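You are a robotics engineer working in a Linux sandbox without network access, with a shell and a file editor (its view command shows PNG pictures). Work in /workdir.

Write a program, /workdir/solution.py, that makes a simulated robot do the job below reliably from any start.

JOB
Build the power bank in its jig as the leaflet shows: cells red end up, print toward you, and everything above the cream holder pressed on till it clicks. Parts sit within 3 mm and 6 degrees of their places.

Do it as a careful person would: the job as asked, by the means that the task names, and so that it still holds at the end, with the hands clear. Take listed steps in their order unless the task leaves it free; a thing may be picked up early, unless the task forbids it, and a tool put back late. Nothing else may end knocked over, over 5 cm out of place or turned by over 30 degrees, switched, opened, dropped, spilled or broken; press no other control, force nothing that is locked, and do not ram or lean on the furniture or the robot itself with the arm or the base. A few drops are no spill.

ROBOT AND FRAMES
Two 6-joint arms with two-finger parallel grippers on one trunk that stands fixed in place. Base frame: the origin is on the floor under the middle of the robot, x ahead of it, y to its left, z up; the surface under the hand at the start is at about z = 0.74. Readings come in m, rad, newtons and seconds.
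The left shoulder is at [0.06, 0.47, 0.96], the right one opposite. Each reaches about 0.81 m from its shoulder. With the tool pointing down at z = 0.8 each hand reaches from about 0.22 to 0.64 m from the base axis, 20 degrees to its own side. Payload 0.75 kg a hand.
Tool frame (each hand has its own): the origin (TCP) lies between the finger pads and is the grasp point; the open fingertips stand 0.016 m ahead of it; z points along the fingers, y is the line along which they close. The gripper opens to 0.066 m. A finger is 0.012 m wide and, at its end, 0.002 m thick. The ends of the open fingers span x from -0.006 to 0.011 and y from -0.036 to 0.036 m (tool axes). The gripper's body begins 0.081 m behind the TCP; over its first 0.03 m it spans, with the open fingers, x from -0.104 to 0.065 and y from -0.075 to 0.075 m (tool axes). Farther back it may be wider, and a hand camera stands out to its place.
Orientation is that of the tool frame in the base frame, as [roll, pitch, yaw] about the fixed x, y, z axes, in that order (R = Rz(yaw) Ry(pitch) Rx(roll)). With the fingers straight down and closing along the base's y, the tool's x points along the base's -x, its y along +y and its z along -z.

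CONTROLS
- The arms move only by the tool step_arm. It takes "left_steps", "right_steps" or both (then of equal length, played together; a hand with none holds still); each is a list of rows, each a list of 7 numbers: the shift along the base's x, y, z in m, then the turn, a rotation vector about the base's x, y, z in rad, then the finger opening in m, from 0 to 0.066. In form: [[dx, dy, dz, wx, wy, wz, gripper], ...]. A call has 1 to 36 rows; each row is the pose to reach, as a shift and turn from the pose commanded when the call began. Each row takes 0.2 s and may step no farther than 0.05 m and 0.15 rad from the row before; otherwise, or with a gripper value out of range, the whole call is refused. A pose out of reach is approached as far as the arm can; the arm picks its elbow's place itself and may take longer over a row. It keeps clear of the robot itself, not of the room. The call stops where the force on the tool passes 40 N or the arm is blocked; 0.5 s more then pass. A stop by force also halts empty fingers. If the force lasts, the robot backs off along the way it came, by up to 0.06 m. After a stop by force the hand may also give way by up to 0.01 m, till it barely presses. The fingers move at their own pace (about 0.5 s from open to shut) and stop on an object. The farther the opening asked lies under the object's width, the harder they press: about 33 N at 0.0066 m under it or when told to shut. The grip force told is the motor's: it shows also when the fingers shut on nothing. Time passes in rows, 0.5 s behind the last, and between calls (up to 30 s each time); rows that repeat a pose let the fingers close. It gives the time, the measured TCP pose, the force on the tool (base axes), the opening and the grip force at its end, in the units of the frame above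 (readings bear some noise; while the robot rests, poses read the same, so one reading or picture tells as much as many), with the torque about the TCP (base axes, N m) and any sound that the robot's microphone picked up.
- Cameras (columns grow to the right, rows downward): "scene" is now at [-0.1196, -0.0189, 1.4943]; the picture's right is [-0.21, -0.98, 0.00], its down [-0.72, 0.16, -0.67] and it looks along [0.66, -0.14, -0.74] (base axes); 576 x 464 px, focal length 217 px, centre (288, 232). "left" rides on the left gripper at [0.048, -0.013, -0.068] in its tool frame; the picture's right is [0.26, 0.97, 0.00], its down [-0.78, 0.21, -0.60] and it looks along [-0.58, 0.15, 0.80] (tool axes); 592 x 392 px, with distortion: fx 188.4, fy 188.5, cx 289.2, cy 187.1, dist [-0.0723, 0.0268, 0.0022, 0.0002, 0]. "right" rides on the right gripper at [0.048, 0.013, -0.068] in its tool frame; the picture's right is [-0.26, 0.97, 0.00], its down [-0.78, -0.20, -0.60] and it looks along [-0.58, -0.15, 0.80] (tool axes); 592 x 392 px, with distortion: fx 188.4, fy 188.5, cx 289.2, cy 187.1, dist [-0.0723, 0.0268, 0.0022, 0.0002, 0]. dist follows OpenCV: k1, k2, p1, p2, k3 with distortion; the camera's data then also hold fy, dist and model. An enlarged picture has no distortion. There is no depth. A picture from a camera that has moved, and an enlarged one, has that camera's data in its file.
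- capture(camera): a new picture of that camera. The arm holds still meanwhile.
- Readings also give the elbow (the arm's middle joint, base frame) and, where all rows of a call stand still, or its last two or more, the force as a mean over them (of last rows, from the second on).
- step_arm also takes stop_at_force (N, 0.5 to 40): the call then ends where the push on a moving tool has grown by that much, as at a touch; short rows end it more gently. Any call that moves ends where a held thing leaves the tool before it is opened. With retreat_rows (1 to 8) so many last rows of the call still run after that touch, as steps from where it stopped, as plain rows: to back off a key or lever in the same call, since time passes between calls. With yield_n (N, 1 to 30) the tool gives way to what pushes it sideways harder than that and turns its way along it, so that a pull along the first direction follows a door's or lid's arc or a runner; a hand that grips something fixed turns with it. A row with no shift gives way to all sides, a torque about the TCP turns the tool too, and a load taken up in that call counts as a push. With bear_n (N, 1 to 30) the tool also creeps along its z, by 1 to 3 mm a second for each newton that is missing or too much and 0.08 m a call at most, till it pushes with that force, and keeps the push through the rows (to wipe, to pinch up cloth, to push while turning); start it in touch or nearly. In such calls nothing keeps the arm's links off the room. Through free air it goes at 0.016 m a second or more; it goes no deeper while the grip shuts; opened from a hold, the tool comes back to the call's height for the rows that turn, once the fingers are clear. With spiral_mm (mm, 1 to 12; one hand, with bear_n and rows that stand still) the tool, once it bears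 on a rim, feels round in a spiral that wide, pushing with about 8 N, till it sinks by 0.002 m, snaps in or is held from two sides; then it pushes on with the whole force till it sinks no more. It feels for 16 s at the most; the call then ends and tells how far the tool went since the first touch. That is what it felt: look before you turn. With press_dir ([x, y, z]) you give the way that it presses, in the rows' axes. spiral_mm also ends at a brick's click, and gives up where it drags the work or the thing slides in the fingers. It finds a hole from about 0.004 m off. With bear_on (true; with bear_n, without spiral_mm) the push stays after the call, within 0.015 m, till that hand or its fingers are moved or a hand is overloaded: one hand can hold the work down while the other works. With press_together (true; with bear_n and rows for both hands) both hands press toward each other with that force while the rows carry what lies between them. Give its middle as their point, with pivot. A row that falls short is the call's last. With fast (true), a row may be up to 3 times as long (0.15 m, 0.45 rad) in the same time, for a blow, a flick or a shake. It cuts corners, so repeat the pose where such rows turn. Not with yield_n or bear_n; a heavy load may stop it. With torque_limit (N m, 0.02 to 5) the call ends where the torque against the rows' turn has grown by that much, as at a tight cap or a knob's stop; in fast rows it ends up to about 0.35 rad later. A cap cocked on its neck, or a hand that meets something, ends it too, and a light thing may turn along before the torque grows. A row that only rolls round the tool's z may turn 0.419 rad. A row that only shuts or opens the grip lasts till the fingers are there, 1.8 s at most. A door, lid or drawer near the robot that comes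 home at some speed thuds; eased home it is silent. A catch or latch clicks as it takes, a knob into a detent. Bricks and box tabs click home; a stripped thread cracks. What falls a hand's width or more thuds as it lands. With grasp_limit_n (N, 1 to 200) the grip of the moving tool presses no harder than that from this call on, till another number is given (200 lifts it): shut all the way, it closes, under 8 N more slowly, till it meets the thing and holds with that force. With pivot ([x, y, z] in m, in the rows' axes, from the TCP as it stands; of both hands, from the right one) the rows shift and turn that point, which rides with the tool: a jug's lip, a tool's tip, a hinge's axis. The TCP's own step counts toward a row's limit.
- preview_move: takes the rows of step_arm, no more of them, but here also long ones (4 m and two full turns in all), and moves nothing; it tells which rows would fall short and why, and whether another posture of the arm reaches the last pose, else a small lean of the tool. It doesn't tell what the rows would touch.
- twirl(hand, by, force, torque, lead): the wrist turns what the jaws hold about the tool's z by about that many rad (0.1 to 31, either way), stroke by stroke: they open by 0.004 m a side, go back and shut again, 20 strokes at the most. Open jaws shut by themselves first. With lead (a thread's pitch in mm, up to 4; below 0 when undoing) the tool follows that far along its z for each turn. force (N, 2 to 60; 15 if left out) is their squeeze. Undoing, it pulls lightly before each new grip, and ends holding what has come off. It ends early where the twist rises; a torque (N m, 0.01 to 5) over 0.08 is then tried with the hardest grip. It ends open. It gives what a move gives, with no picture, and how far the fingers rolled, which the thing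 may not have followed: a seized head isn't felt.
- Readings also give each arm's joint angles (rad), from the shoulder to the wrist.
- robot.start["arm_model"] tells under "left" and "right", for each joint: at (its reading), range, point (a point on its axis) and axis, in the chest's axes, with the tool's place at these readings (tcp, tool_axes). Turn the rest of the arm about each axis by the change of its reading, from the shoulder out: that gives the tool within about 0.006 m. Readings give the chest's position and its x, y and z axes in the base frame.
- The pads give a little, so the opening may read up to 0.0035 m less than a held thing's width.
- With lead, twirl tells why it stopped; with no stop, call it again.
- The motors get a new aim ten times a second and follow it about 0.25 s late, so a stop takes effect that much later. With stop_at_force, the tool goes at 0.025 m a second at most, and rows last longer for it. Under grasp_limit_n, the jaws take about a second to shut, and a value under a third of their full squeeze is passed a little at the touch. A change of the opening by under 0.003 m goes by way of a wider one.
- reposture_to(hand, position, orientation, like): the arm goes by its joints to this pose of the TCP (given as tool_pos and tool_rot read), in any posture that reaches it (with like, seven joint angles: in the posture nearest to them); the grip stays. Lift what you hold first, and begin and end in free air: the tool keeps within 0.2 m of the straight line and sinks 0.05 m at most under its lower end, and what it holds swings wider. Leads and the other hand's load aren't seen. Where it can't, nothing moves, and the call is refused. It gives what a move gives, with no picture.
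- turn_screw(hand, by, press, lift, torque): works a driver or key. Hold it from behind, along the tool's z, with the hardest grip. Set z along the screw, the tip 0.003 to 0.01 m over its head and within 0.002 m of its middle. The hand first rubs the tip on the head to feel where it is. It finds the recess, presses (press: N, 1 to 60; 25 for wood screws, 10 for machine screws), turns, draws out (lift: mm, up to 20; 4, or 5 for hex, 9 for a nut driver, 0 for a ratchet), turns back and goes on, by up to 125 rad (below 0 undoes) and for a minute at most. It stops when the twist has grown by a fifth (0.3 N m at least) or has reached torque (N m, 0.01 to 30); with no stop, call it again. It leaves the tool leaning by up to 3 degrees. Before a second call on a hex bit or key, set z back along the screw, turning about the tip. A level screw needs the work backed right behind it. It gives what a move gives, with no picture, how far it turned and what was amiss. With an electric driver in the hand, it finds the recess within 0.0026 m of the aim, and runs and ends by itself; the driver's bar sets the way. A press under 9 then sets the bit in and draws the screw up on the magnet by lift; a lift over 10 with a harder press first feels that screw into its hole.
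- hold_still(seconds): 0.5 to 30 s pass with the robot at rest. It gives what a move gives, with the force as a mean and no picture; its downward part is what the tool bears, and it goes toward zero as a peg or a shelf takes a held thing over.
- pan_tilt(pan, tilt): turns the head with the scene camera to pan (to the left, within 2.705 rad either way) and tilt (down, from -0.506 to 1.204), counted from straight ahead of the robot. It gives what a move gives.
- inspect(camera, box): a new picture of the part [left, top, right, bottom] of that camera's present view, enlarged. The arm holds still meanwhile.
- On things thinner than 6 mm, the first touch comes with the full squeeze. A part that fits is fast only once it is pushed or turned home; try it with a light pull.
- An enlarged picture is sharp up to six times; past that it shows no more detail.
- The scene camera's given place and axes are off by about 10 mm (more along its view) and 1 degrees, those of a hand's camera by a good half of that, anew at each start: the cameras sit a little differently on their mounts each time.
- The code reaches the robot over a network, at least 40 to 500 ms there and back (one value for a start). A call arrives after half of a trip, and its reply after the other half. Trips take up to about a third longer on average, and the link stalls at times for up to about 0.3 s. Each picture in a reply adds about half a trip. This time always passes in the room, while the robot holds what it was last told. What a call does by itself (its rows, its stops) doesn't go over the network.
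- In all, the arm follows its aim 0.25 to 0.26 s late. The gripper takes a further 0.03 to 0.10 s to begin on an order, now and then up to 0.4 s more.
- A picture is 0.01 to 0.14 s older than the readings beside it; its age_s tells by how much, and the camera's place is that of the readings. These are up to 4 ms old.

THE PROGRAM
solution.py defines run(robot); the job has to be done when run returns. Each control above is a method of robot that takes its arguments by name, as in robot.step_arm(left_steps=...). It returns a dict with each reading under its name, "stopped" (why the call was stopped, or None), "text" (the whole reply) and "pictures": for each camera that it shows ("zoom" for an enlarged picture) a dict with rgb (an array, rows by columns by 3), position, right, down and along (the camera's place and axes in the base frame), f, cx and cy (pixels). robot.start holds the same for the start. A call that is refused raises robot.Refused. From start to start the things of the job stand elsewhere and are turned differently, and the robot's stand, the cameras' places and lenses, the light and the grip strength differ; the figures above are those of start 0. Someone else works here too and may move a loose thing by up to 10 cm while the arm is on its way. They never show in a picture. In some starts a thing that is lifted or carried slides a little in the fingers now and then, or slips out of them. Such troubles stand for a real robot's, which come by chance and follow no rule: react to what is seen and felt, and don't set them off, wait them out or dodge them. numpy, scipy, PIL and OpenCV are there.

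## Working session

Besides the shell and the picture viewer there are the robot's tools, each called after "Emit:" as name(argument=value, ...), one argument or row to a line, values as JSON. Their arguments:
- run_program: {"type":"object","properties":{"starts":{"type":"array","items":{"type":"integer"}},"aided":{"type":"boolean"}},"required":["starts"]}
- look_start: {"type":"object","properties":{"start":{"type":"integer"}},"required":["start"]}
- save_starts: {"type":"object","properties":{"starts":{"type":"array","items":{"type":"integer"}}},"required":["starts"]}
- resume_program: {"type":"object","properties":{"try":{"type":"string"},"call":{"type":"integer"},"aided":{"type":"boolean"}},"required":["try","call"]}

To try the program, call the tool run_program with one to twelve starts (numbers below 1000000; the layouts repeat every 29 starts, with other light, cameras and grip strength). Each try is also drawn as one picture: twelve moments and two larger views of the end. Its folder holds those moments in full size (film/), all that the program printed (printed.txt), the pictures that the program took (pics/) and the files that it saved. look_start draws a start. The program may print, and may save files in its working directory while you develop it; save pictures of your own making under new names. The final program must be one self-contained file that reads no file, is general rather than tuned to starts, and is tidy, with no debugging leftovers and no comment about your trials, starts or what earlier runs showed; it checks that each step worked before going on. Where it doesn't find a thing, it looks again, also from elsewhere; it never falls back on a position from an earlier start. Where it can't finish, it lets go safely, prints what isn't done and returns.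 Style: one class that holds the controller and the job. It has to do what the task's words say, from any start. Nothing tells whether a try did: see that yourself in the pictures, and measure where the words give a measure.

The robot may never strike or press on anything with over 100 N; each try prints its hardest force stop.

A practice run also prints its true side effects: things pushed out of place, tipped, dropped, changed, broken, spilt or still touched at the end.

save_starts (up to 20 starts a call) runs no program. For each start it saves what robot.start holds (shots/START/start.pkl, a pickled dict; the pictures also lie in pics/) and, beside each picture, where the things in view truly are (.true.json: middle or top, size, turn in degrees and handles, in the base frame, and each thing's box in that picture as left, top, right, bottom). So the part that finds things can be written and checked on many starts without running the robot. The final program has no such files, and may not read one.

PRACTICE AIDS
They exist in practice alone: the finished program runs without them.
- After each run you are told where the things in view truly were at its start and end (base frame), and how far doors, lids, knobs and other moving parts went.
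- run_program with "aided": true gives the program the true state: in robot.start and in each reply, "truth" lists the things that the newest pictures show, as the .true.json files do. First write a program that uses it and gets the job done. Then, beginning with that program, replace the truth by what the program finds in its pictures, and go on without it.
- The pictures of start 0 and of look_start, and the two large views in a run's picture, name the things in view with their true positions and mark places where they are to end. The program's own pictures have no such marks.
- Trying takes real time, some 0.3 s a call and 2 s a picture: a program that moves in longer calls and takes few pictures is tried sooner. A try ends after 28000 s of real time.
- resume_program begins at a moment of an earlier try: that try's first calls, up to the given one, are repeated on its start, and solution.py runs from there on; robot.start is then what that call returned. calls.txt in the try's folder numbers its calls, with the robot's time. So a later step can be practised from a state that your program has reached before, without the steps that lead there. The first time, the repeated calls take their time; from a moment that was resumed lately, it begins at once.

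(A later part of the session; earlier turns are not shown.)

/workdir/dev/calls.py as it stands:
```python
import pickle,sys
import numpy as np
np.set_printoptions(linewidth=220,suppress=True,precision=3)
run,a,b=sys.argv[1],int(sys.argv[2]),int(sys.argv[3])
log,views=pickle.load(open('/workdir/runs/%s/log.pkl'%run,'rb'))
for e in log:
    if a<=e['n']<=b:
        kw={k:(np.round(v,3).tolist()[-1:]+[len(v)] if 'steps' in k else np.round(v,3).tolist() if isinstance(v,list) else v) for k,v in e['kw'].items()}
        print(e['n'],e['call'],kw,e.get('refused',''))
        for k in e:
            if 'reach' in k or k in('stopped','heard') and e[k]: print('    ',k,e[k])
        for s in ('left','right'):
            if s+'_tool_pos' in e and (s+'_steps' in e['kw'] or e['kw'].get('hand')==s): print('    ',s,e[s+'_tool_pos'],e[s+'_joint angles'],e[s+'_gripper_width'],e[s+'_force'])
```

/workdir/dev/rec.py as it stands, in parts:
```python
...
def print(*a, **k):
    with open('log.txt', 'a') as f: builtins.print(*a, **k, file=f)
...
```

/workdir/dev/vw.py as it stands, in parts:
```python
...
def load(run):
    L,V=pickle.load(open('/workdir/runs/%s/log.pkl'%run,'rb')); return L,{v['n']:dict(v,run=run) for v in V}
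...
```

```bash
cd /workdir/dev; ./py calls.py 035_start11 123 140 | cut -c1-250;  ./py calls.py 035_start1 812 835 | cut -c1-250; cat > /tmp/t3.py <<'EOF'
import pickle,glob,collections
for f in sorted(glob.glob('/workdir/runs/03[2-5]_*/log.pkl')):
    log,_=pickle.load(open(f,'rb')); c=collections.Counter()
    for e in log:
        for k in e:
            if 'out of reach' in k: c[str(e[k]).split(':')[1].split(';')[0] if ':' in str(e[k]) else e[k]]+=1
    if c: print(f,dict(c))
EOF
./py /tmp/t3.py
```

```text
123 step_arm {'right_steps': [[0.002, -0.0, 0.021, 0.001, 0.003, -0.0, 0.023], 4]} 
     right [0.3163, -0.5096, 1.1599] [-0.154, -0.431, 0.0, 1.674, 0.0, 1.665, 0.0] 0.023 [-3.9, 1.3, -5.3]
124 step_arm {'left_steps': [[-0.003, 0.002, 0.026, 0.0, -0.001, -0.005, 0.0], 4]} 
     left [0.2378, -0.0157, 0.8527] [0.997, 0.606, 0.0, 2.094, -0.759, -0.977, 0.243] 0.0171 [1.8, -3.9, -6.1]
125 reposture_to {'hand': 'left', 'position': [0.24, -0.022, 0.85], 'orientation': [2.806, 1.333, 1.174], 'like': [1.0, 0.636, 0.0, 2.069, -0.74, -1.005, 0.218]} 
     left [0.2388, -0.0165, 0.8409] [0.997, 0.644, 0.0, 2.08, -0.747, -0.997, 0.223] 0.0171 [-2.2, 4.1, 4.1]
126 step_arm {'left_steps': [[0.0, -0.001, -0.021, -0.002, 0.001, 0.001, 0.0], 4]} 
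     left hand out of reach, approached as far as the arm can row 3 (row 3: the arm would meet the robot's body; short by 0.007 m and 0.0 rad)
     left [0.2391, -0.0169, 0.8337] [0.997, 0.667, 0.0, 2.073, -0.738, -1.011, 0.209] 0.0171 [-1.3, 4.4, 3.7]
127 step_arm {'left_steps': [[-0.003, 0.003, 0.026, 0.001, -0.0, -0.005, 0.0], 4]} 
     left [0.2373, -0.0161, 0.8527] [0.998, 0.606, 0.0, 2.091, -0.766, -0.976, 0.248] 0.0171 [2.8, -3.4, -6.2]
128 reposture_to {'hand': 'left', 'position': [0.24, -0.022, 0.85], 'orientation': [2.806, 1.333, 1.174], 'like': [1.0, 0.635, 0.0, 2.069, -0.74, -1.005, 0.218]} 
     left [0.2376, -0.0166, 0.8411] [0.997, 0.642, 0.0, 2.08, -0.756, -0.997, 0.227] 0.0171 [-2.0, 3.7, 4.1]
129 step_arm {'left_steps': [[0.0, -0.001, -0.021, -0.002, 0.001, 0.001, 0.0], 4]} 
     left hand out of reach, approached as far as the arm can row 3 (row 3: the arm would meet the robot's body; short by 0.006 m and 0.0 rad)
     left [0.2385, -0.0162, 0.833] [0.997, 0.665, 0.0, 2.077, -0.742, -1.005, 0.209] 0.0171 [-1.0, 4.5, 3.4]
130 step_arm {'left_steps': [[-0.003, 0.003, 0.026, 0.001, -0.0, -0.005, 0.0], 4]} 
     left [0.2364, -0.0152, 0.8523] [0.998, 0.604, 0.0, 2.096, -0.764, -0.977, 0.244] 0.0171 [2.3, -4.6, -6.8]
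131 reposture_to {'hand': 'left', 'position': [0.243, -0.021, 0.85], 'orientation': [2.806, 1.334, 1.178], 'like': [0.996, 0.635, 0.0, 2.069, -0.74, -1.005, 0.218]} 
     left [0.2386, -0.0167, 0.8414] [0.997, 0.639, 0.0, 2.082, -0.749, -0.991, 0.227] 0.0171 [-2.4, 4.2, 3.9]
132 step_arm {'left_steps': [[0.001, -0.0, -0.021, -0.002, 0.001, 0.002, 0.0], 4]} 
     left hand out of reach, approached as far as the arm can row 3 (row 3: the arm would meet the robot's body; short by 0.007 m and 0.0 rad)
     left [0.2388, -0.0165, 0.8338] [0.997, 0.663, 0.0, 2.075, -0.744, -1.004, 0.215] 0.0171 [-2.1, 2.9, 4.1]
132 reposture_to {'hand': 'left', 'position': [0.503, 0.21, 1.009], 'orientation': [2.755, 0.823, 2.2], 'like': [0.571, 0.083, 0.0, 1.899, -0.37, 0.294, 0.105]} it found no way there; nothing moved
133 reposture_to {'hand': 'left', 'position': [0.426, 0.054, 0.925], 'orientation': [2.631, 1.047, 1.579], 'like': [0.783, 0.357, 0.0, 1.981, -0.554, -0.357, 0.159]} 
     left [0.4202, 0.0581, 0.901] [0.784, 0.389, 0.0, 1.998, -0.562, -0.361, 0.162] 0.0171 [-0.2, -0.6, -6.1]
134 reposture_to {'hand': 'left', 'position': [0.503, 0.21, 1.009], 'orientation': [2.755, 0.823, 2.2], 'like': [0.571, 0.083, 0.0, 1.899, -0.37, 0.294, 0.105]} 
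     left [0.4994, 0.2116, 0.9863] [0.574, 0.112, 0.0, 1.916, -0.384, 0.297, 0.119] 0.0171 [0.2, -1.0, -4.6]
135 reposture_to {'hand': 'left', 'position': [0.317, 0.431, 1.15], 'orientation': [-3.14, 0.267, 2.991], 'like': [0.148, -0.46, 0.0, 1.737, 0.002, 1.599, -0.003]} 
     left [0.3173, 0.4307, 1.1402] [0.155, -0.445, 0.0, 1.754, -0.005, 1.599, 0.003] 0.0171 [0.4, -1.5, -4.6]
136 inspect {'camera': 'scene', 'box': [60, 148, 237, 290]} 
137 inspect {'camera': 'scene', 'box': [176, 138, 341, 271]} 
138 inspect {'camera': 'scene', 'box': [270, 129, 425, 253]} 
139 reposture_to {'hand': 'left', 'position': [0.289, 0.424, 1.23], 'orientation': [-3.137, 0.171, -2.646], 'like': [0.3, -0.337, 0.0, 1.332, -0.132, 2.02, 0.73]} 
     left [0.2898, 0.4246, 1.2243] [0.295, -0.335, 0.0, 1.349, -0.131, 2.019, 0.719] 0.0171 [-2.5, 2.3, -5.6]
140 inspect {'camera': 'left', 'box': [143, 1, 434, 194]} 
812 step_arm {'right_steps': [[0.001, 0.006, 0.022, 0.017, 0.006, 0.008, 0.0], 4]} 
     right [0.16, -0.392, 0.9027] [1.152, -0.34, 0.0, 2.581, -0.311, 1.34, 0.541] 0.0 [0.3, -1.4, -5.0]
813 reposture_to {'hand': 'right', 'position': [0.316, -0.509, 1.151], 'orientation': [3.141, 0.269, 2.993], 'like': [-0.152, -0.463, 0.0, 1.736, 0.002, 1.599, -0.003]} 
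     right [0.3168, -0.5078, 1.1403] [-0.147, -0.447, 0.0, 1.754, 0.0, 1.602, -0.002] 0.0 [-1.2, 1.1, -4.2]
814 step_arm {'left_steps': [[0.001, -0.0, 0.021, -0.0, -0.001, 0.0, 0.035], 4]} 
     left [0.3174, 0.4335, 1.1634] [0.143, -0.433, 0.0, 1.665, 0.0, 1.663, -0.007] 0.0348 [-3.9, 1.8, -5.6]
815 inspect {'camera': 'scene', 'box': [106, 183, 256, 304]} 
816 inspect {'camera': 'scene', 'box': [211, 182, 360, 301]} 
817 inspect {'camera': 'scene', 'box': [313, 180, 460, 299]} 
818 reposture_to {'hand': 'right', 'position': [0.268, -0.4, 0.893], 'orientation': [-2.901, -0.263, -2.708], 'like': [0.523, -0.089, 0.0, 2.32, -0.233, 1.203, 0.172]} 
     right [0.2676, -0.4002, 0.8924] [0.517, -0.089, 0.0, 2.32, -0.227, 1.204, 0.169] 0.0 [1.6, 0.1, 2.5]
819 inspect {'camera': 'right', 'box': [129, 0, 514, 255]} 
819 reposture_to {'hand': 'right', 'position': [0.162, -0.415, 0.882], 'orientation': [-2.654, 0.209, -2.671], 'like': [1.352, -0.547, 0.0, 2.816, -0.492, 1.194, 1.193]} it found no way there; nothing moved
820 reposture_to {'hand': 'right', 'position': [0.198, -0.393, 0.895], 'orientation': [-2.715, -0.069, -2.72], 'like': [0.936, -0.326, 0.0, 2.569, -0.361, 1.198, 0.683]} 
     right [0.1978, -0.3936, 0.8933] [0.927, -0.311, 0.0, 2.566, -0.353, 1.197, 0.672] 0.0 [4.1, 3.6, -0.5]
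820 reposture_to {'hand': 'right', 'position': [0.162, -0.415, 0.882], 'orientation': [-2.653, 0.209, -2.671], 'like': [1.352, -0.546, 0.0, 2.816, -0.492, 1.194, 1.193]} it found no way there; nothing moved
821 reposture_to {'hand': 'right', 'position': [0.175, -0.403, 0.89], 'orientation': [-2.667, 0.06, -2.701], 'like': [1.14, -0.434, 0.0, 2.691, -0.426, 1.196, 0.934]} 
     right [0.1743, -0.4019, 0.8889] [1.14, -0.422, 0.0, 2.688, -0.419, 1.196, 0.93] 0.0 [3.1, 4.7, -0.9]
821 reposture_to {'hand': 'right', 'position': [0.162, -0.415, 0.882], 'orientation': [-2.653, 0.208, -2.671], 'like': [1.352, -0.546, 0.0, 2.816, -0.492, 1.194, 1.193]} it found no way there; nothing moved
822 step_arm {'right_steps': [[-0.013, -0.013, -0.009, 0.053, -0.14, 0.028, 0.0], 15]} 
     right hand out of reach, approached as far as the arm can row 10 (row 10: the arm would meet the robot's body; short by 0.004 m and 0.035 rad)
     right [0.1669, -0.4073, 0.8859] [1.234, -0.48, 0.0, 2.744, -0.447, 1.194, 1.038] 0.0 [3.6, 4.0, -0.5]
823 step_arm {'right_steps': [[0.0, 0.005, 0.023, 0.012, 0.007, 0.008, 0.0], 4]} 
     right [0.1657, -0.4084, 0.9043] [1.239, -0.548, 0.0, 2.709, -0.428, 1.29, 0.991] 0.0 [0.5, -0.8, -4.3]
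824 reposture_to {'hand': 'right', 'position': [0.319, -0.509, 1.148], 'orientation': [3.14, 0.259, 2.993], 'like': [-0.152, -0.451, 0.0, 1.735, 0.002, 1.599, -0.004]} 
     right [0.3167, -0.5081, 1.1405] [-0.145, -0.45, 0.0, 1.756, -0.003, 1.599, 0.005] 0.0 [-3.6, 0.6, -5.3]
825 step_arm {'left_steps': [[0.001, -0.0, 0.021, -0.0, -0.003, 0.0, 0.035], 4]} 
     left [0.3182, 0.4329, 1.1843] [0.145, -0.405, 0.0, 1.569, -0.002, 1.73, -0.005] 0.0348 [-4.1, 0.2, -6.1]
826 reposture_to {'hand': 'left', 'position': [0.316, 0.43, 1.146], 'orientation': [-3.138, 0.259, 2.992], 'like': [0.153, -0.46, 0.0, 1.747, 0.002, 1.596, 0.003]} 
     left [0.3183, 0.4315, 1.143] [0.147, -0.447, 0.0, 1.745, 0.002, 1.6, -0.002] 0.0348 [4.1, 0.0, 5.1]
827 inspect {'camera': 'scene', 'box': [106, 183, 256, 304]} 
828 inspect {'camera': 'scene', 'box': [211, 182, 360, 301]} 
829 inspect {'camera': 'scene', 'box': [313, 180, 460, 299]} 
830 reposture_to {'hand': 'right', 'position': [0.28, -0.408, 0.896], 'orientation': [-2.989, -0.268, -2.822], 'like': [0.39, -0.068, 0.0, 2.27, -0.142, 1.22, 0.117]} 
     right [0.2803, -0.408, 0.8966] [0.387, -0.068, 0.0, 2.267, -0.138, 1.223, 0.115] 0.0 [1.5, -0.5, 2.5]
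831 inspect {'camera': 'right', 'box': [127, 0, 499, 246]} 
831 reposture_to {'hand': 'right', 'position': [0.157, -0.398, 0.87], 'orientation': [-2.425, -0.289, -2.17], 'like': [1.501, -0.141, 0.0, 2.701, -0.506, 1.245, 0.751]} it found no way there; nothing moved
832 reposture_to {'hand': 'right', 'position': [0.197, -0.382, 0.877], 'orientation': [-2.711, -0.332, -2.524], 'like': [0.945, -0.112, 0.0, 2.485, -0.324, 1.234, 0.435]} 
     right [0.1967, -0.3828, 0.8747] [0.939, -0.096, 0.0, 2.484, -0.318, 1.23, 0.433] 0.0 [4.3, 4.3, -2.8]
832 reposture_to {'hand': 'right', 'position': [0.157, -0.398, 0.87], 'orientation': [-2.425, -0.289, -2.17], 'like': [1.501, -0.141, 0.0, 2.701, -0.506, 1.245, 0.751]} it found no way there; nothing moved
833 reposture_to {'hand': 'right', 'position': [0.171, -0.389, 0.872], 'orientation': [-2.564, -0.324, -2.36], 'like': [1.221, -0.125, 0.0, 2.593, -0.414, 1.24, 0.594]} 
     right [0.1702, -0.3884, 0.8705] [1.216, -0.115, 0.0, 2.59, -0.408, 1.236, 0.586] 0.0 [2.3, 4.4, -2.2]
833 reposture_to {'hand': 'right', 'position': [0.157, -0.398, 0.87], 'orientation': [-2.425, -0.289, -2.17], 'like': [1.501, -0.141, 0.0, 2.701, -0.506, 1.245, 0.751]} it found no way there; nothing moved
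834 step_arm {'right_steps': [[-0.014, -0.01, -0.002, -0.059, -0.126, 0.233, 0.0], 13]} 
     right hand out of reach, approached as far as the arm can row 8 (row 8: the arm would meet the robot's body; short by 0.004 m and 0.07 rad)
     right [0.1631, -0.3919, 0.87] [1.321, -0.122, 0.0, 2.628, -0.44, 1.241, 0.648] 0.0 [1.5, 3.3, -0.5]
835 step_arm {'right_steps': [[-0.0, 0.006, 0.021, 0.016, 0.011, 0.006, 0.0], 4]} 
     right [0.1631, -0.3913, 0.8886] [1.321, -0.194, 0.0, 2.606, -0.429, 1.326, 0.59] 0.0 [-1.9, -1.3, -4.9]
/workdir/runs/033_start5/log.pkl {" the arm would meet the robot's body": 2, ' joint 2 at its end (1 is at the shoulder)': 3}
/workdir/runs/035_start1/log.pkl {" the arm would meet the robot's body": 7}
/workdir/runs/035_start11/log.pkl {" the arm would meet the robot's body": 48}
```

```bash
cd /workdir/runs; p(){ echo "--- $1"; awk -v a="$2" -v b="$3" '/^== /{on=($0 ~ a)} on' 035_start$1/log.txt | grep -v "REFUSED\|stack\|  thing\|far \|near \| at  \|chart\|examined\|opening" | cut -c1-170 | head -$3; }; p 0 button 60; p 4 button 70; p 14 button 50;  p 12 button 50
```

```text
--- 0
== button [42.  0. 85.] call 1035 real 1690
   contrast 0.019 1041
  pick 8.6 right [-1.     0.     8.268] 0.01
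   1050 in hand 0.76/13 [ 0.5 -0.   0.6] [-5. -5. -0.] sd [0.7 0.5 1. ] [41. 58. 35.]
  move right seat 6.7
   lowest 0.004375 [-1.2 -1.5 -1.2 -1.2 -1.2 -0.6  0.   0.7  1.3]
   peck 1056 [0. 0.] 0.7 [-1.3 -0.2 14.7] [0.6 0.2 4.4] [-16. -15.  -4.] [13.7, 8.8, -0.7]
   sunk [0.5 0.4 4.6] [-2.  3. -6.] [13.8, 8.4, -2.5]
   seated 0.96 [ 0.2  0.1  3.4 -3.  10.8 -0. ]
   press tilt 33 roll 0 touch [-1.6 -0.2 -0.2]
    F 3 [-0.8 -1.1 -1.3] [-2.1, -0.6, 7.2]
    F 6 [-0.3 -1.7 -2.1] [-7.0, -4.5, 8.9]
    F 9 [-0.2 -1.7 -2.9] [5.2, 3.8, 7.7]
  SOUND 1071 heard snap, pop, pop
    F 12 [ 1.4 -3.2 -7.1] [6.9, 5.9, 13.8]
  SOUND 1072 heard pop
  SOUND 1073 heard snap
   seated 0.86 [-0.5 -0.1  1.9  9.9 -6.1  0. ]
   press tilt 33 roll 0 touch [-0.8  2.  -0.1]
    F 3 [ 0.  1. -3.] [4.4, 2.1, 6.4]
  SOUND 1082 heard snap
    F 6 [-0.3  1.2 -1.6] [4.8, 1.7, 9.2]
  SOUND 1083 heard pop
    F 9 [ 1.  -0.7 -4.2] [-0.3, -1.0, 9.5]
    F 12 [ 1.1 -1.  -4.6] [1.8, -0.4, 12.5]
  SOUND 1085 heard pop
    F 15 [ 4.6 -2.6 -9.7] [3.6, 0.3, 15.6]
    F 18 [ 4.9 -2.7 -9.9] [11.0, 5.3, 17.3]
   seated 0.62 [ 3.1 -7.3  3.1 65.9  3.5 33.9]
   seated 0.64 [  -1.3    0.4   -2.2   70.3 -123.3   26.2]
   press tilt 33 roll 0 touch [0.5 0.7 1. ]
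    F 3 [0.4 0.2 0.2] [-9.7, -7.2, 7.1]
    F 6 [ 0.5  0.7 -0.2] [5.8, 4.6, 12.9]
    F 9 [ 0.6  0.4 -0.3] [-2.1, -1.7, 11.9]
    F 12 [ 0.7  0.5 -0.3] [0.6, 0.5, 15.1]
    F 15 [ 0.9 -0.3 -0.3] [-3.2, -2.0, 16.6]
    F 18 [ 1.1 -0.1 -0.4] [5.8, 6.0, 19.6]
   seated 0.65 [ -0.8  -3.6  -0.1 108.9 -18.6   1.6]
   seated 0.00 [ -0.8  -3.6  -0.1 108.9 -18.6   1.6]
Snag: the button is not in its seat.
  pick 34.4 right [-0.5    0.866  8.268] 0.01
  SOUND 1130 heard snap
Snag: the fingers missed the button.
  pick 16.9 right [-0.92   0.94  11.251] 0.01
Snag: the fingers missed the button.
  pick 15.5 right [-0.915  0.946 11.251] 0.01
Snag: the fingers missed the button.
  pick 11.5 right [-0.82   0.819  9.76 ] 0.01
Snag: the fingers missed the button.
  pick 11.3 right [-0.828  0.818  9.759] 0.01
Snag: the fingers missed the button.
--- 4
== button [42.  0. 85.] call 889 real 1606
   contrast 0.011 895
  pick 6.2 right [0.866 0.5   8.268] 0.01
   909 in hand 0.89/11 [ 0.7 -0.2 -0.1] [-25.  -2.  -0.] sd [0.7 0.6 1.2] [46. 54. 35.]
  move right seat 4.0
   lowest 0.003125 [-1.4 -1.5 -0.9 -0.3  0.3  1.   1.6  2.2  2.8]
   peck 916 [0. 0.] 0.7 [-1.4 -0.4 15.1] [-0.3  0.2  5.1] [-19. -10.   1.] [13.9, 8.2, -2.4]
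   sunk [-0.  -0.3  4.8] [ 2.  5. -0.] [14.4, 8.1, -2.0]
   seated 0.85 [  0.    0.8   3.7 -16.9   2.8   0. ]
   press tilt 25 roll 0 touch [-0.2  0.5  0.2]
    F 3 [ 0.9 -0.9 -4.9] [3.0, 1.5, 7.6]
    F 6 [ 1.1 -1.6 -5.5] [4.9, 3.0, 10.1]
    F 9 [ 1.7 -2.4 -5.8] [-0.1, -1.3, 8.9]
    F 12 [ 1.8 -2.6 -6.1] [1.6, -0.1, 12.1]
   seated 0.66 [ 0.2  0.  -0.5  0.9  3.7  0.1]
   press tilt 25 roll 0 touch [-0.4  0.9  0.6]
  SOUND 941 heard snap
    F 3 [-0.1  1.4 -0.4] [3.6, 2.7, 9.1]
  SOUND 943 heard pop
   seated 0.82 [ 0.4  0.3  0.4 -2.8  1.3 -0.6]
   press tilt 25 roll 0 touch [ 0.5 -0.4 -0.6]
    F 3 [ 0.7 -0.1 -1. ] [0.7, -0.4, 7.8]
    F 6 [ 0.7 -0.6 -1.5] [-8.7, -6.9, 9.5]
    F 9 [ 0.5 -0.6 -1.9] [3.9, 1.3, 13.7]
  SOUND 953 heard pop, pop
    F 12 [ 1.7 -1.3 -3.2] [-0.3, -0.2, 13.9]
    F 15 [ 1.7 -2.  -3.6] [0.4, -0.4, 18.2]
    F 18 [ 2.2 -2.8 -4.2] [-4.3, -3.0, 18.1]
    F 21 [ 2.1 -3.  -4.4] [10.0, 6.5, 22.8]
    F 24 [ 2.8 -3.6 -4.8] [-4.4, -3.0, 21.1]
   seated 0.81 [ 0.2 -0.   0.5 -2.6  0.8 -0.1]
   press tilt 33 roll 0 touch [-0.8  0.5  4.1]
    F 3 [-1.4  1.1  3.9] [-2.8, -2.2, 12.6]
    F 6 [-1.3  0.8  3.9] [2.8, 2.8, 12.4]
    F 9 [-1.2  0.4  3.2] [1.8, 2.0, 16.4]
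    F 12 [-1.1  0.2  3. ] [9.0, 7.2, 17.7]
  SOUND 971 heard snap, snap
    F 15 [-0.9 -0.5  2.2] [9.3, 6.7, 19.2]
    F 18 [-0.8 -0.8  2.1] [10.6, 7.2, 22.9]
    F 21 [-0.4 -1.5  1.7] [-5.5, -4.2, 21.1]
    F 24 [-0.5 -1.4  1.5] [13.2, 9.5, 26.6]
   seated 0.84 [ 0.2  0.   0.9  7.3  6.2 -0.1]
   press tilt 25 roll 0 touch [-0.7  0.6  3.3]
    F 3 [-1.   0.8  2.9] [2.8, 1.2, 12.7]
    F 6 [-1.   0.9  2.8] [-4.4, -3.4, 13.4]
    F 9 [-1.1  0.7  2.7] [8.0, 5.1, 17.0]
    F 12 [-1.1  0.6  2.6] [10.3, 8.0, 18.8]
    F 15 [-0.9 -0.4  2.4] [-2.8, -1.7, 20.7]
    F 18 [-0.7 -1.9  2.2] [7.8, 6.7, 25.6]
    F 21 [-0.6 -2.5  2. ] [-1.0, 1.1, 28.0]
    F 24 [-0.6 -2.9  1.8] [5.6, 6.0, 30.4]
   seated 0.84 [0.2 0.  0.8 5.3 6.  0.2]
   seated 0.77 [0.2 0.1 0.9 2.9 7.5 0.2]
   press tilt 33 roll 0 touch [0.6 0.8 0.2]
    F 3 [ 0.8  0.5 -0.2] [-6.6, -5.4, 6.1]
    F 6 [ 0.9  0.4 -0.5] [-0.9, -1.1, 9.3]
    F 9 [ 1.   0.1 -0.9] [-2.7, -2.4, 11.3]
    F 12 [ 0.9 -0.7 -1.1] [0.5, 0.7, 13.7]
    F 15 [ 1.1 -1.  -1.5] [3.6, 1.6, 16.9]
    F 18 [ 1.5 -1.2 -1.7] [-0.9, -0.9, 18.7]
  SOUND 1008 heard pop
    F 21 [ 1.9 -1.8 -1.6] [7.0, 4.2, 22.0]
  SOUND 1009 heard pop
    F 24 [ 2.2 -2.9 -1.7] [3.5, 2.3, 23.3]
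  SOUND 1010 heard snap
   seated 0.82 [-0.3 -0.1  0.   4.3 -0.2  0.4]
   press tilt 33 roll 0 touch [-1.   2.   0.4]
    F 3 [-1.2  1.8  0.2] [0.6, -0.1, 8.3]
    F 6 [-1.2  1.3  0.3] [-2.4, -1.4, 8.5]
    F 9 [-1.   1.1  0.1] [13.2, 9.3, 12.4]
--- 14
== button [42.  0. 85.] call 824 real 1465
     scene orange 0.57 [139.  77.  10.] 1.25 button
   contrast 0.018 834
  pick 8.0 right [-0.259  0.966  8.268] 0.01
   844 in hand 0.77/12 [0.1 0.2 0.8] [38. -2.  7.] sd [0.5 0.7 1.2] [56. 41. 36.]
  move right rest 10.2
   850 down  [-0.8 -0.3  1.2] [-1.  7. -3.] 
  pick 7.1 right [-0.259  0.966  8.268] 0.01
   865 in hand 0.95/12 [ 0.5 -0.1 -0.3] [-11.  -4.  -0.] sd [0.7 0.6 1.1] [46. 54. 35.]
  move right seat 5.3
   lowest 0.003125 [-1.4 -1.  -1.4 -0.7 -0.1  0.5  1.1  1.8  2.4]
   peck 874 [0. 0.] 1.5 [-2.1  1.  12.5] [ 0.4 -0.1  3. ] [-16. -18.  -2.] [15.0, 10.2, -0.7]
   seated 0.97 [ 0.1 -0.4  2.9 11.8  7.6 -0. ]
   press tilt 33 roll 0 touch [-0.1  0.5  0.3]
    F 3 [ 0.2  0.5 -0.2] [-0.7, 0.0, 7.8]
  SOUND 884 heard snap
    F 6 [ 0.4  0.3 -1.2] [-0.5, 0.2, 9.4]
  SOUND 885 heard pop
   seated 0.84 [ 0.2  0.1  1.5 -2.   0.2  0.3]
   press tilt 33 roll 0 touch [-0.6  0.5 -1.3]
    F 3 [-0.3  0.4 -1.5] [1.3, 1.2, 6.0]
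    F 6 [-0.1  0.4 -2.1] [2.0, 2.5, 11.7]
    F 9 [ 0.1 -0.8 -2.5] [-0.2, 0.0, 10.3]
  SOUND 896 heard pop
    F 12 [ 1.  -1.5 -3.6] [9.9, 6.1, 13.9]
  SOUND 897 heard pop
    F 15 [ 1.5 -2.  -3.9] [6.2, 3.9, 16.1]
    F 18 [ 1.7 -2.5 -3.9] [4.0, 2.5, 17.7]
   seated 0.80 [-0.1 -0.2  0.3  4.9 -1.1  0. ]
   press tilt 41 roll 0 touch [-1.1  1.2  4.1]
    F 3 [-1.1  1.4  4.1] [0.1, -0.9, 10.2]
    F 6 [-1.   1.3  3.9] [-6.0, -3.1, 12.1]
    F 9 [-0.7  1.   3.8] [4.2, 3.9, 14.2]
  SOUND 911 heard snap
    F 12 [-0.4  0.7  2.9] [-1.5, -0.2, 16.3]
    F 15 [-0.1  0.4  2.8] [1.7, 1.5, 17.8]
    F 18 [0.  0.2 2.8] [9.1, 7.0, 21.1]
   seated 0.86 [ 0.1  0.   0.8 11.5  1.7  0.7]
   press tilt 33 roll 0 touch [0.3 1.2 0.5]
    F 3 [ 0.3  1.3 -0.3] [3.9, 1.9, 7.4]
    F 6 [ 0.4  1.1 -0.6] [9.1, 5.5, 12.2]
    F 9 [ 0.6  0.8 -0.7] [2.2, 1.4, 14.2]
    F 12 [ 0.8  0.5 -0.8] [-0.1, -1.2, 15.3]
    F 15 [ 0.9 -0.4 -0.8] [3.6, 1.4, 18.4]
    F 18 [ 1.1 -0.6 -0.7] [-0.3, -3.1, 20.2]
   seated 0.86 [ 0.2  0.2  1.1 -1.1  5.8 -0. ]
   press tilt 41 roll 0 touch [-0.8  1.1  1.4]
    F 3 [-0.8  1.4  1.3] [-0.8, 0.0, 8.6]
    F 6 [-0.7  1.4  1.3] [2.2, 2.1, 10.2]
    F 9 [-0.6  1.3  1.3] [-2.9, -2.2, 11.9]
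--- 12
== button [42.  0. 85.] call 897 real 1452
  pick 40.5 right [0.018 1.217 3.449] 0.01
   916 in hand 0.74/27 [ 2.1 -0.4  1. ] [ 6. 88.  4.] sd [0.2 1.  0.4] [33. 40. 18.]
   contrast 0.108 916
  move right rest 17.7
   921 down  [-1.3  0.6  1.5] [4. 8. 5.] 
  pick 14.4 right [0.    0.232 9.   ] 0.01
   936 in hand 0.93/16 [-0.6 -0.2 -0.6] [ 6. 14.  4.] sd [0.6 0.5 0.5] [32. 33. 15.]
  move right seat 10.2
   lowest 0.005 [-2.1 -2.  -1.7 -1.6 -1.5 -1.5 -1.  -0.4  0.2]
   peck 945 [0. 0.] 0.5 [-1.5 -0.1 14.7] [ 1.  -0.1  6.9] [-18.  -8.   0.] [-0.5, -2.4, 6.6]
   peck 950 [0.  0.2] 0.5 [-1.7  0.3 15.6] [0.9 0.3 7. ] [-13. -10.   6.] [-2.8, -1.8, 5.8]
   peck 955 [ 0.  -0.8] 0.8 [-2.  -1.4 14. ] [ 2.3 -0.9  9.8] [-11.  -4.   1.] [-0.7, -2.0, 6.9]
   peck 963 [ 0.  -0.5] 0.5 [-2.  -0.2 13.5] [ 0.8 -1.1  5.4] [-15. -12.  -3.] [1.8, 1.2, 3.4]
   sunk [ 0.3 -0.1  6.7] [1. 3. 3.] [1.0, -0.2, 2.3]
   peck 968 [0.  0.8] 0.5 [-2.   1.1 14.8] [2.2 1.5 8.4] [-13.  -7.   0.] [1.9, 1.8, 5.2]
   peck 972 [0.  0.5] 0.6 [-1.7  0.1 13.8] [ 0.9 -1.2  5.4] [-18. -14.  -0.] [0.2, 0.4, 4.1]
   sunk [ 0.1 -0.5  5.8] [ 0. -1. -0.] [2.4, 1.8, 2.4]
   seated 0.91 [-0.3 -0.5  2.6 -0.3  4.6  0.2]
   press tilt 33 roll 0 touch [-1.1  1.1  1.1]
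    F 3 [-1.1  0.6  0.6] [2.2, 1.2, 7.7]
  SOUND 983 heard snap, pop
    F 6 [ 0.1 -0.3 -2.3] [-3.2, -2.4, 9.1]
    F 9 [ 0.1 -0.4 -2.6] [6.9, 4.2, 12.2]
    F 12 [-0.1 -1.2 -3.3] [2.2, 0.7, 13.4]
   seated 0.80 [-0.   0.   1.2  1.1  1.1  0.6]
   press tilt 33 roll 0 touch [-0.1  0.9 -0.6]
    F 3 [-0.   1.3 -2.4] [5.1, 3.3, 8.9]
    F 6 [ 0.1  0.9 -2.5] [5.9, 3.5, 9.9]
    F 9 [ 0.5  0.5 -2.5] [5.6, 5.1, 12.6]
  SOUND 997 heard pop
    F 12 [ 1.3 -0.6 -3.4] [-0.6, 1.0, 14.2]
  SOUND 998 heard pop
    F 15 [ 1.6 -1.  -3.9] [5.1, 2.8, 15.7]
    F 18 [ 2.2 -1.6 -3.8] [4.3, 3.6, 19.1]
   seated 0.85 [ 0.   0.2  0.5 -0.4  2.1  0.3]
   press tilt 33 roll 0 touch [-1.3  2.5  4. ]
    F 3 [-1.5  0.4  2.7] [-8.6, -6.4, 9.2]
    F 6 [-1.4  0.3  2.4] [-4.2, -2.5, 10.6]
    F 9 [-1.3  0.1  2.3] [-1.7, -1.1, 13.3]
  SOUND 1013 heard snap
    F 12 [-1.  -0.5  1.6] [-3.5, -2.5, 14.8]
    F 15 [-0.7 -0.8  1.5] [-3.8, -2.3, 15.8]
    F 18 [-0.5 -1.   1.5] [10.8, 7.5, 21.7]
   seated 0.85 [ 0.1  0.2  1.2 -1.9  3.3 -0.1]
   press tilt 33 roll 0 touch [-1.5  1.9  4. ]
    F 3 [-1.5  1.9  3.7] [0.3, -0.9, 10.3]
    F 6 [-1.3  1.5  3.6] [-1.9, -1.6, 11.0]
    F 9 [-1.3  1.7  3.5] [4.3, 3.1, 14.6]
    F 12 [-1.2  1.5  3.5] [8.9, 6.0, 17.1]
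```

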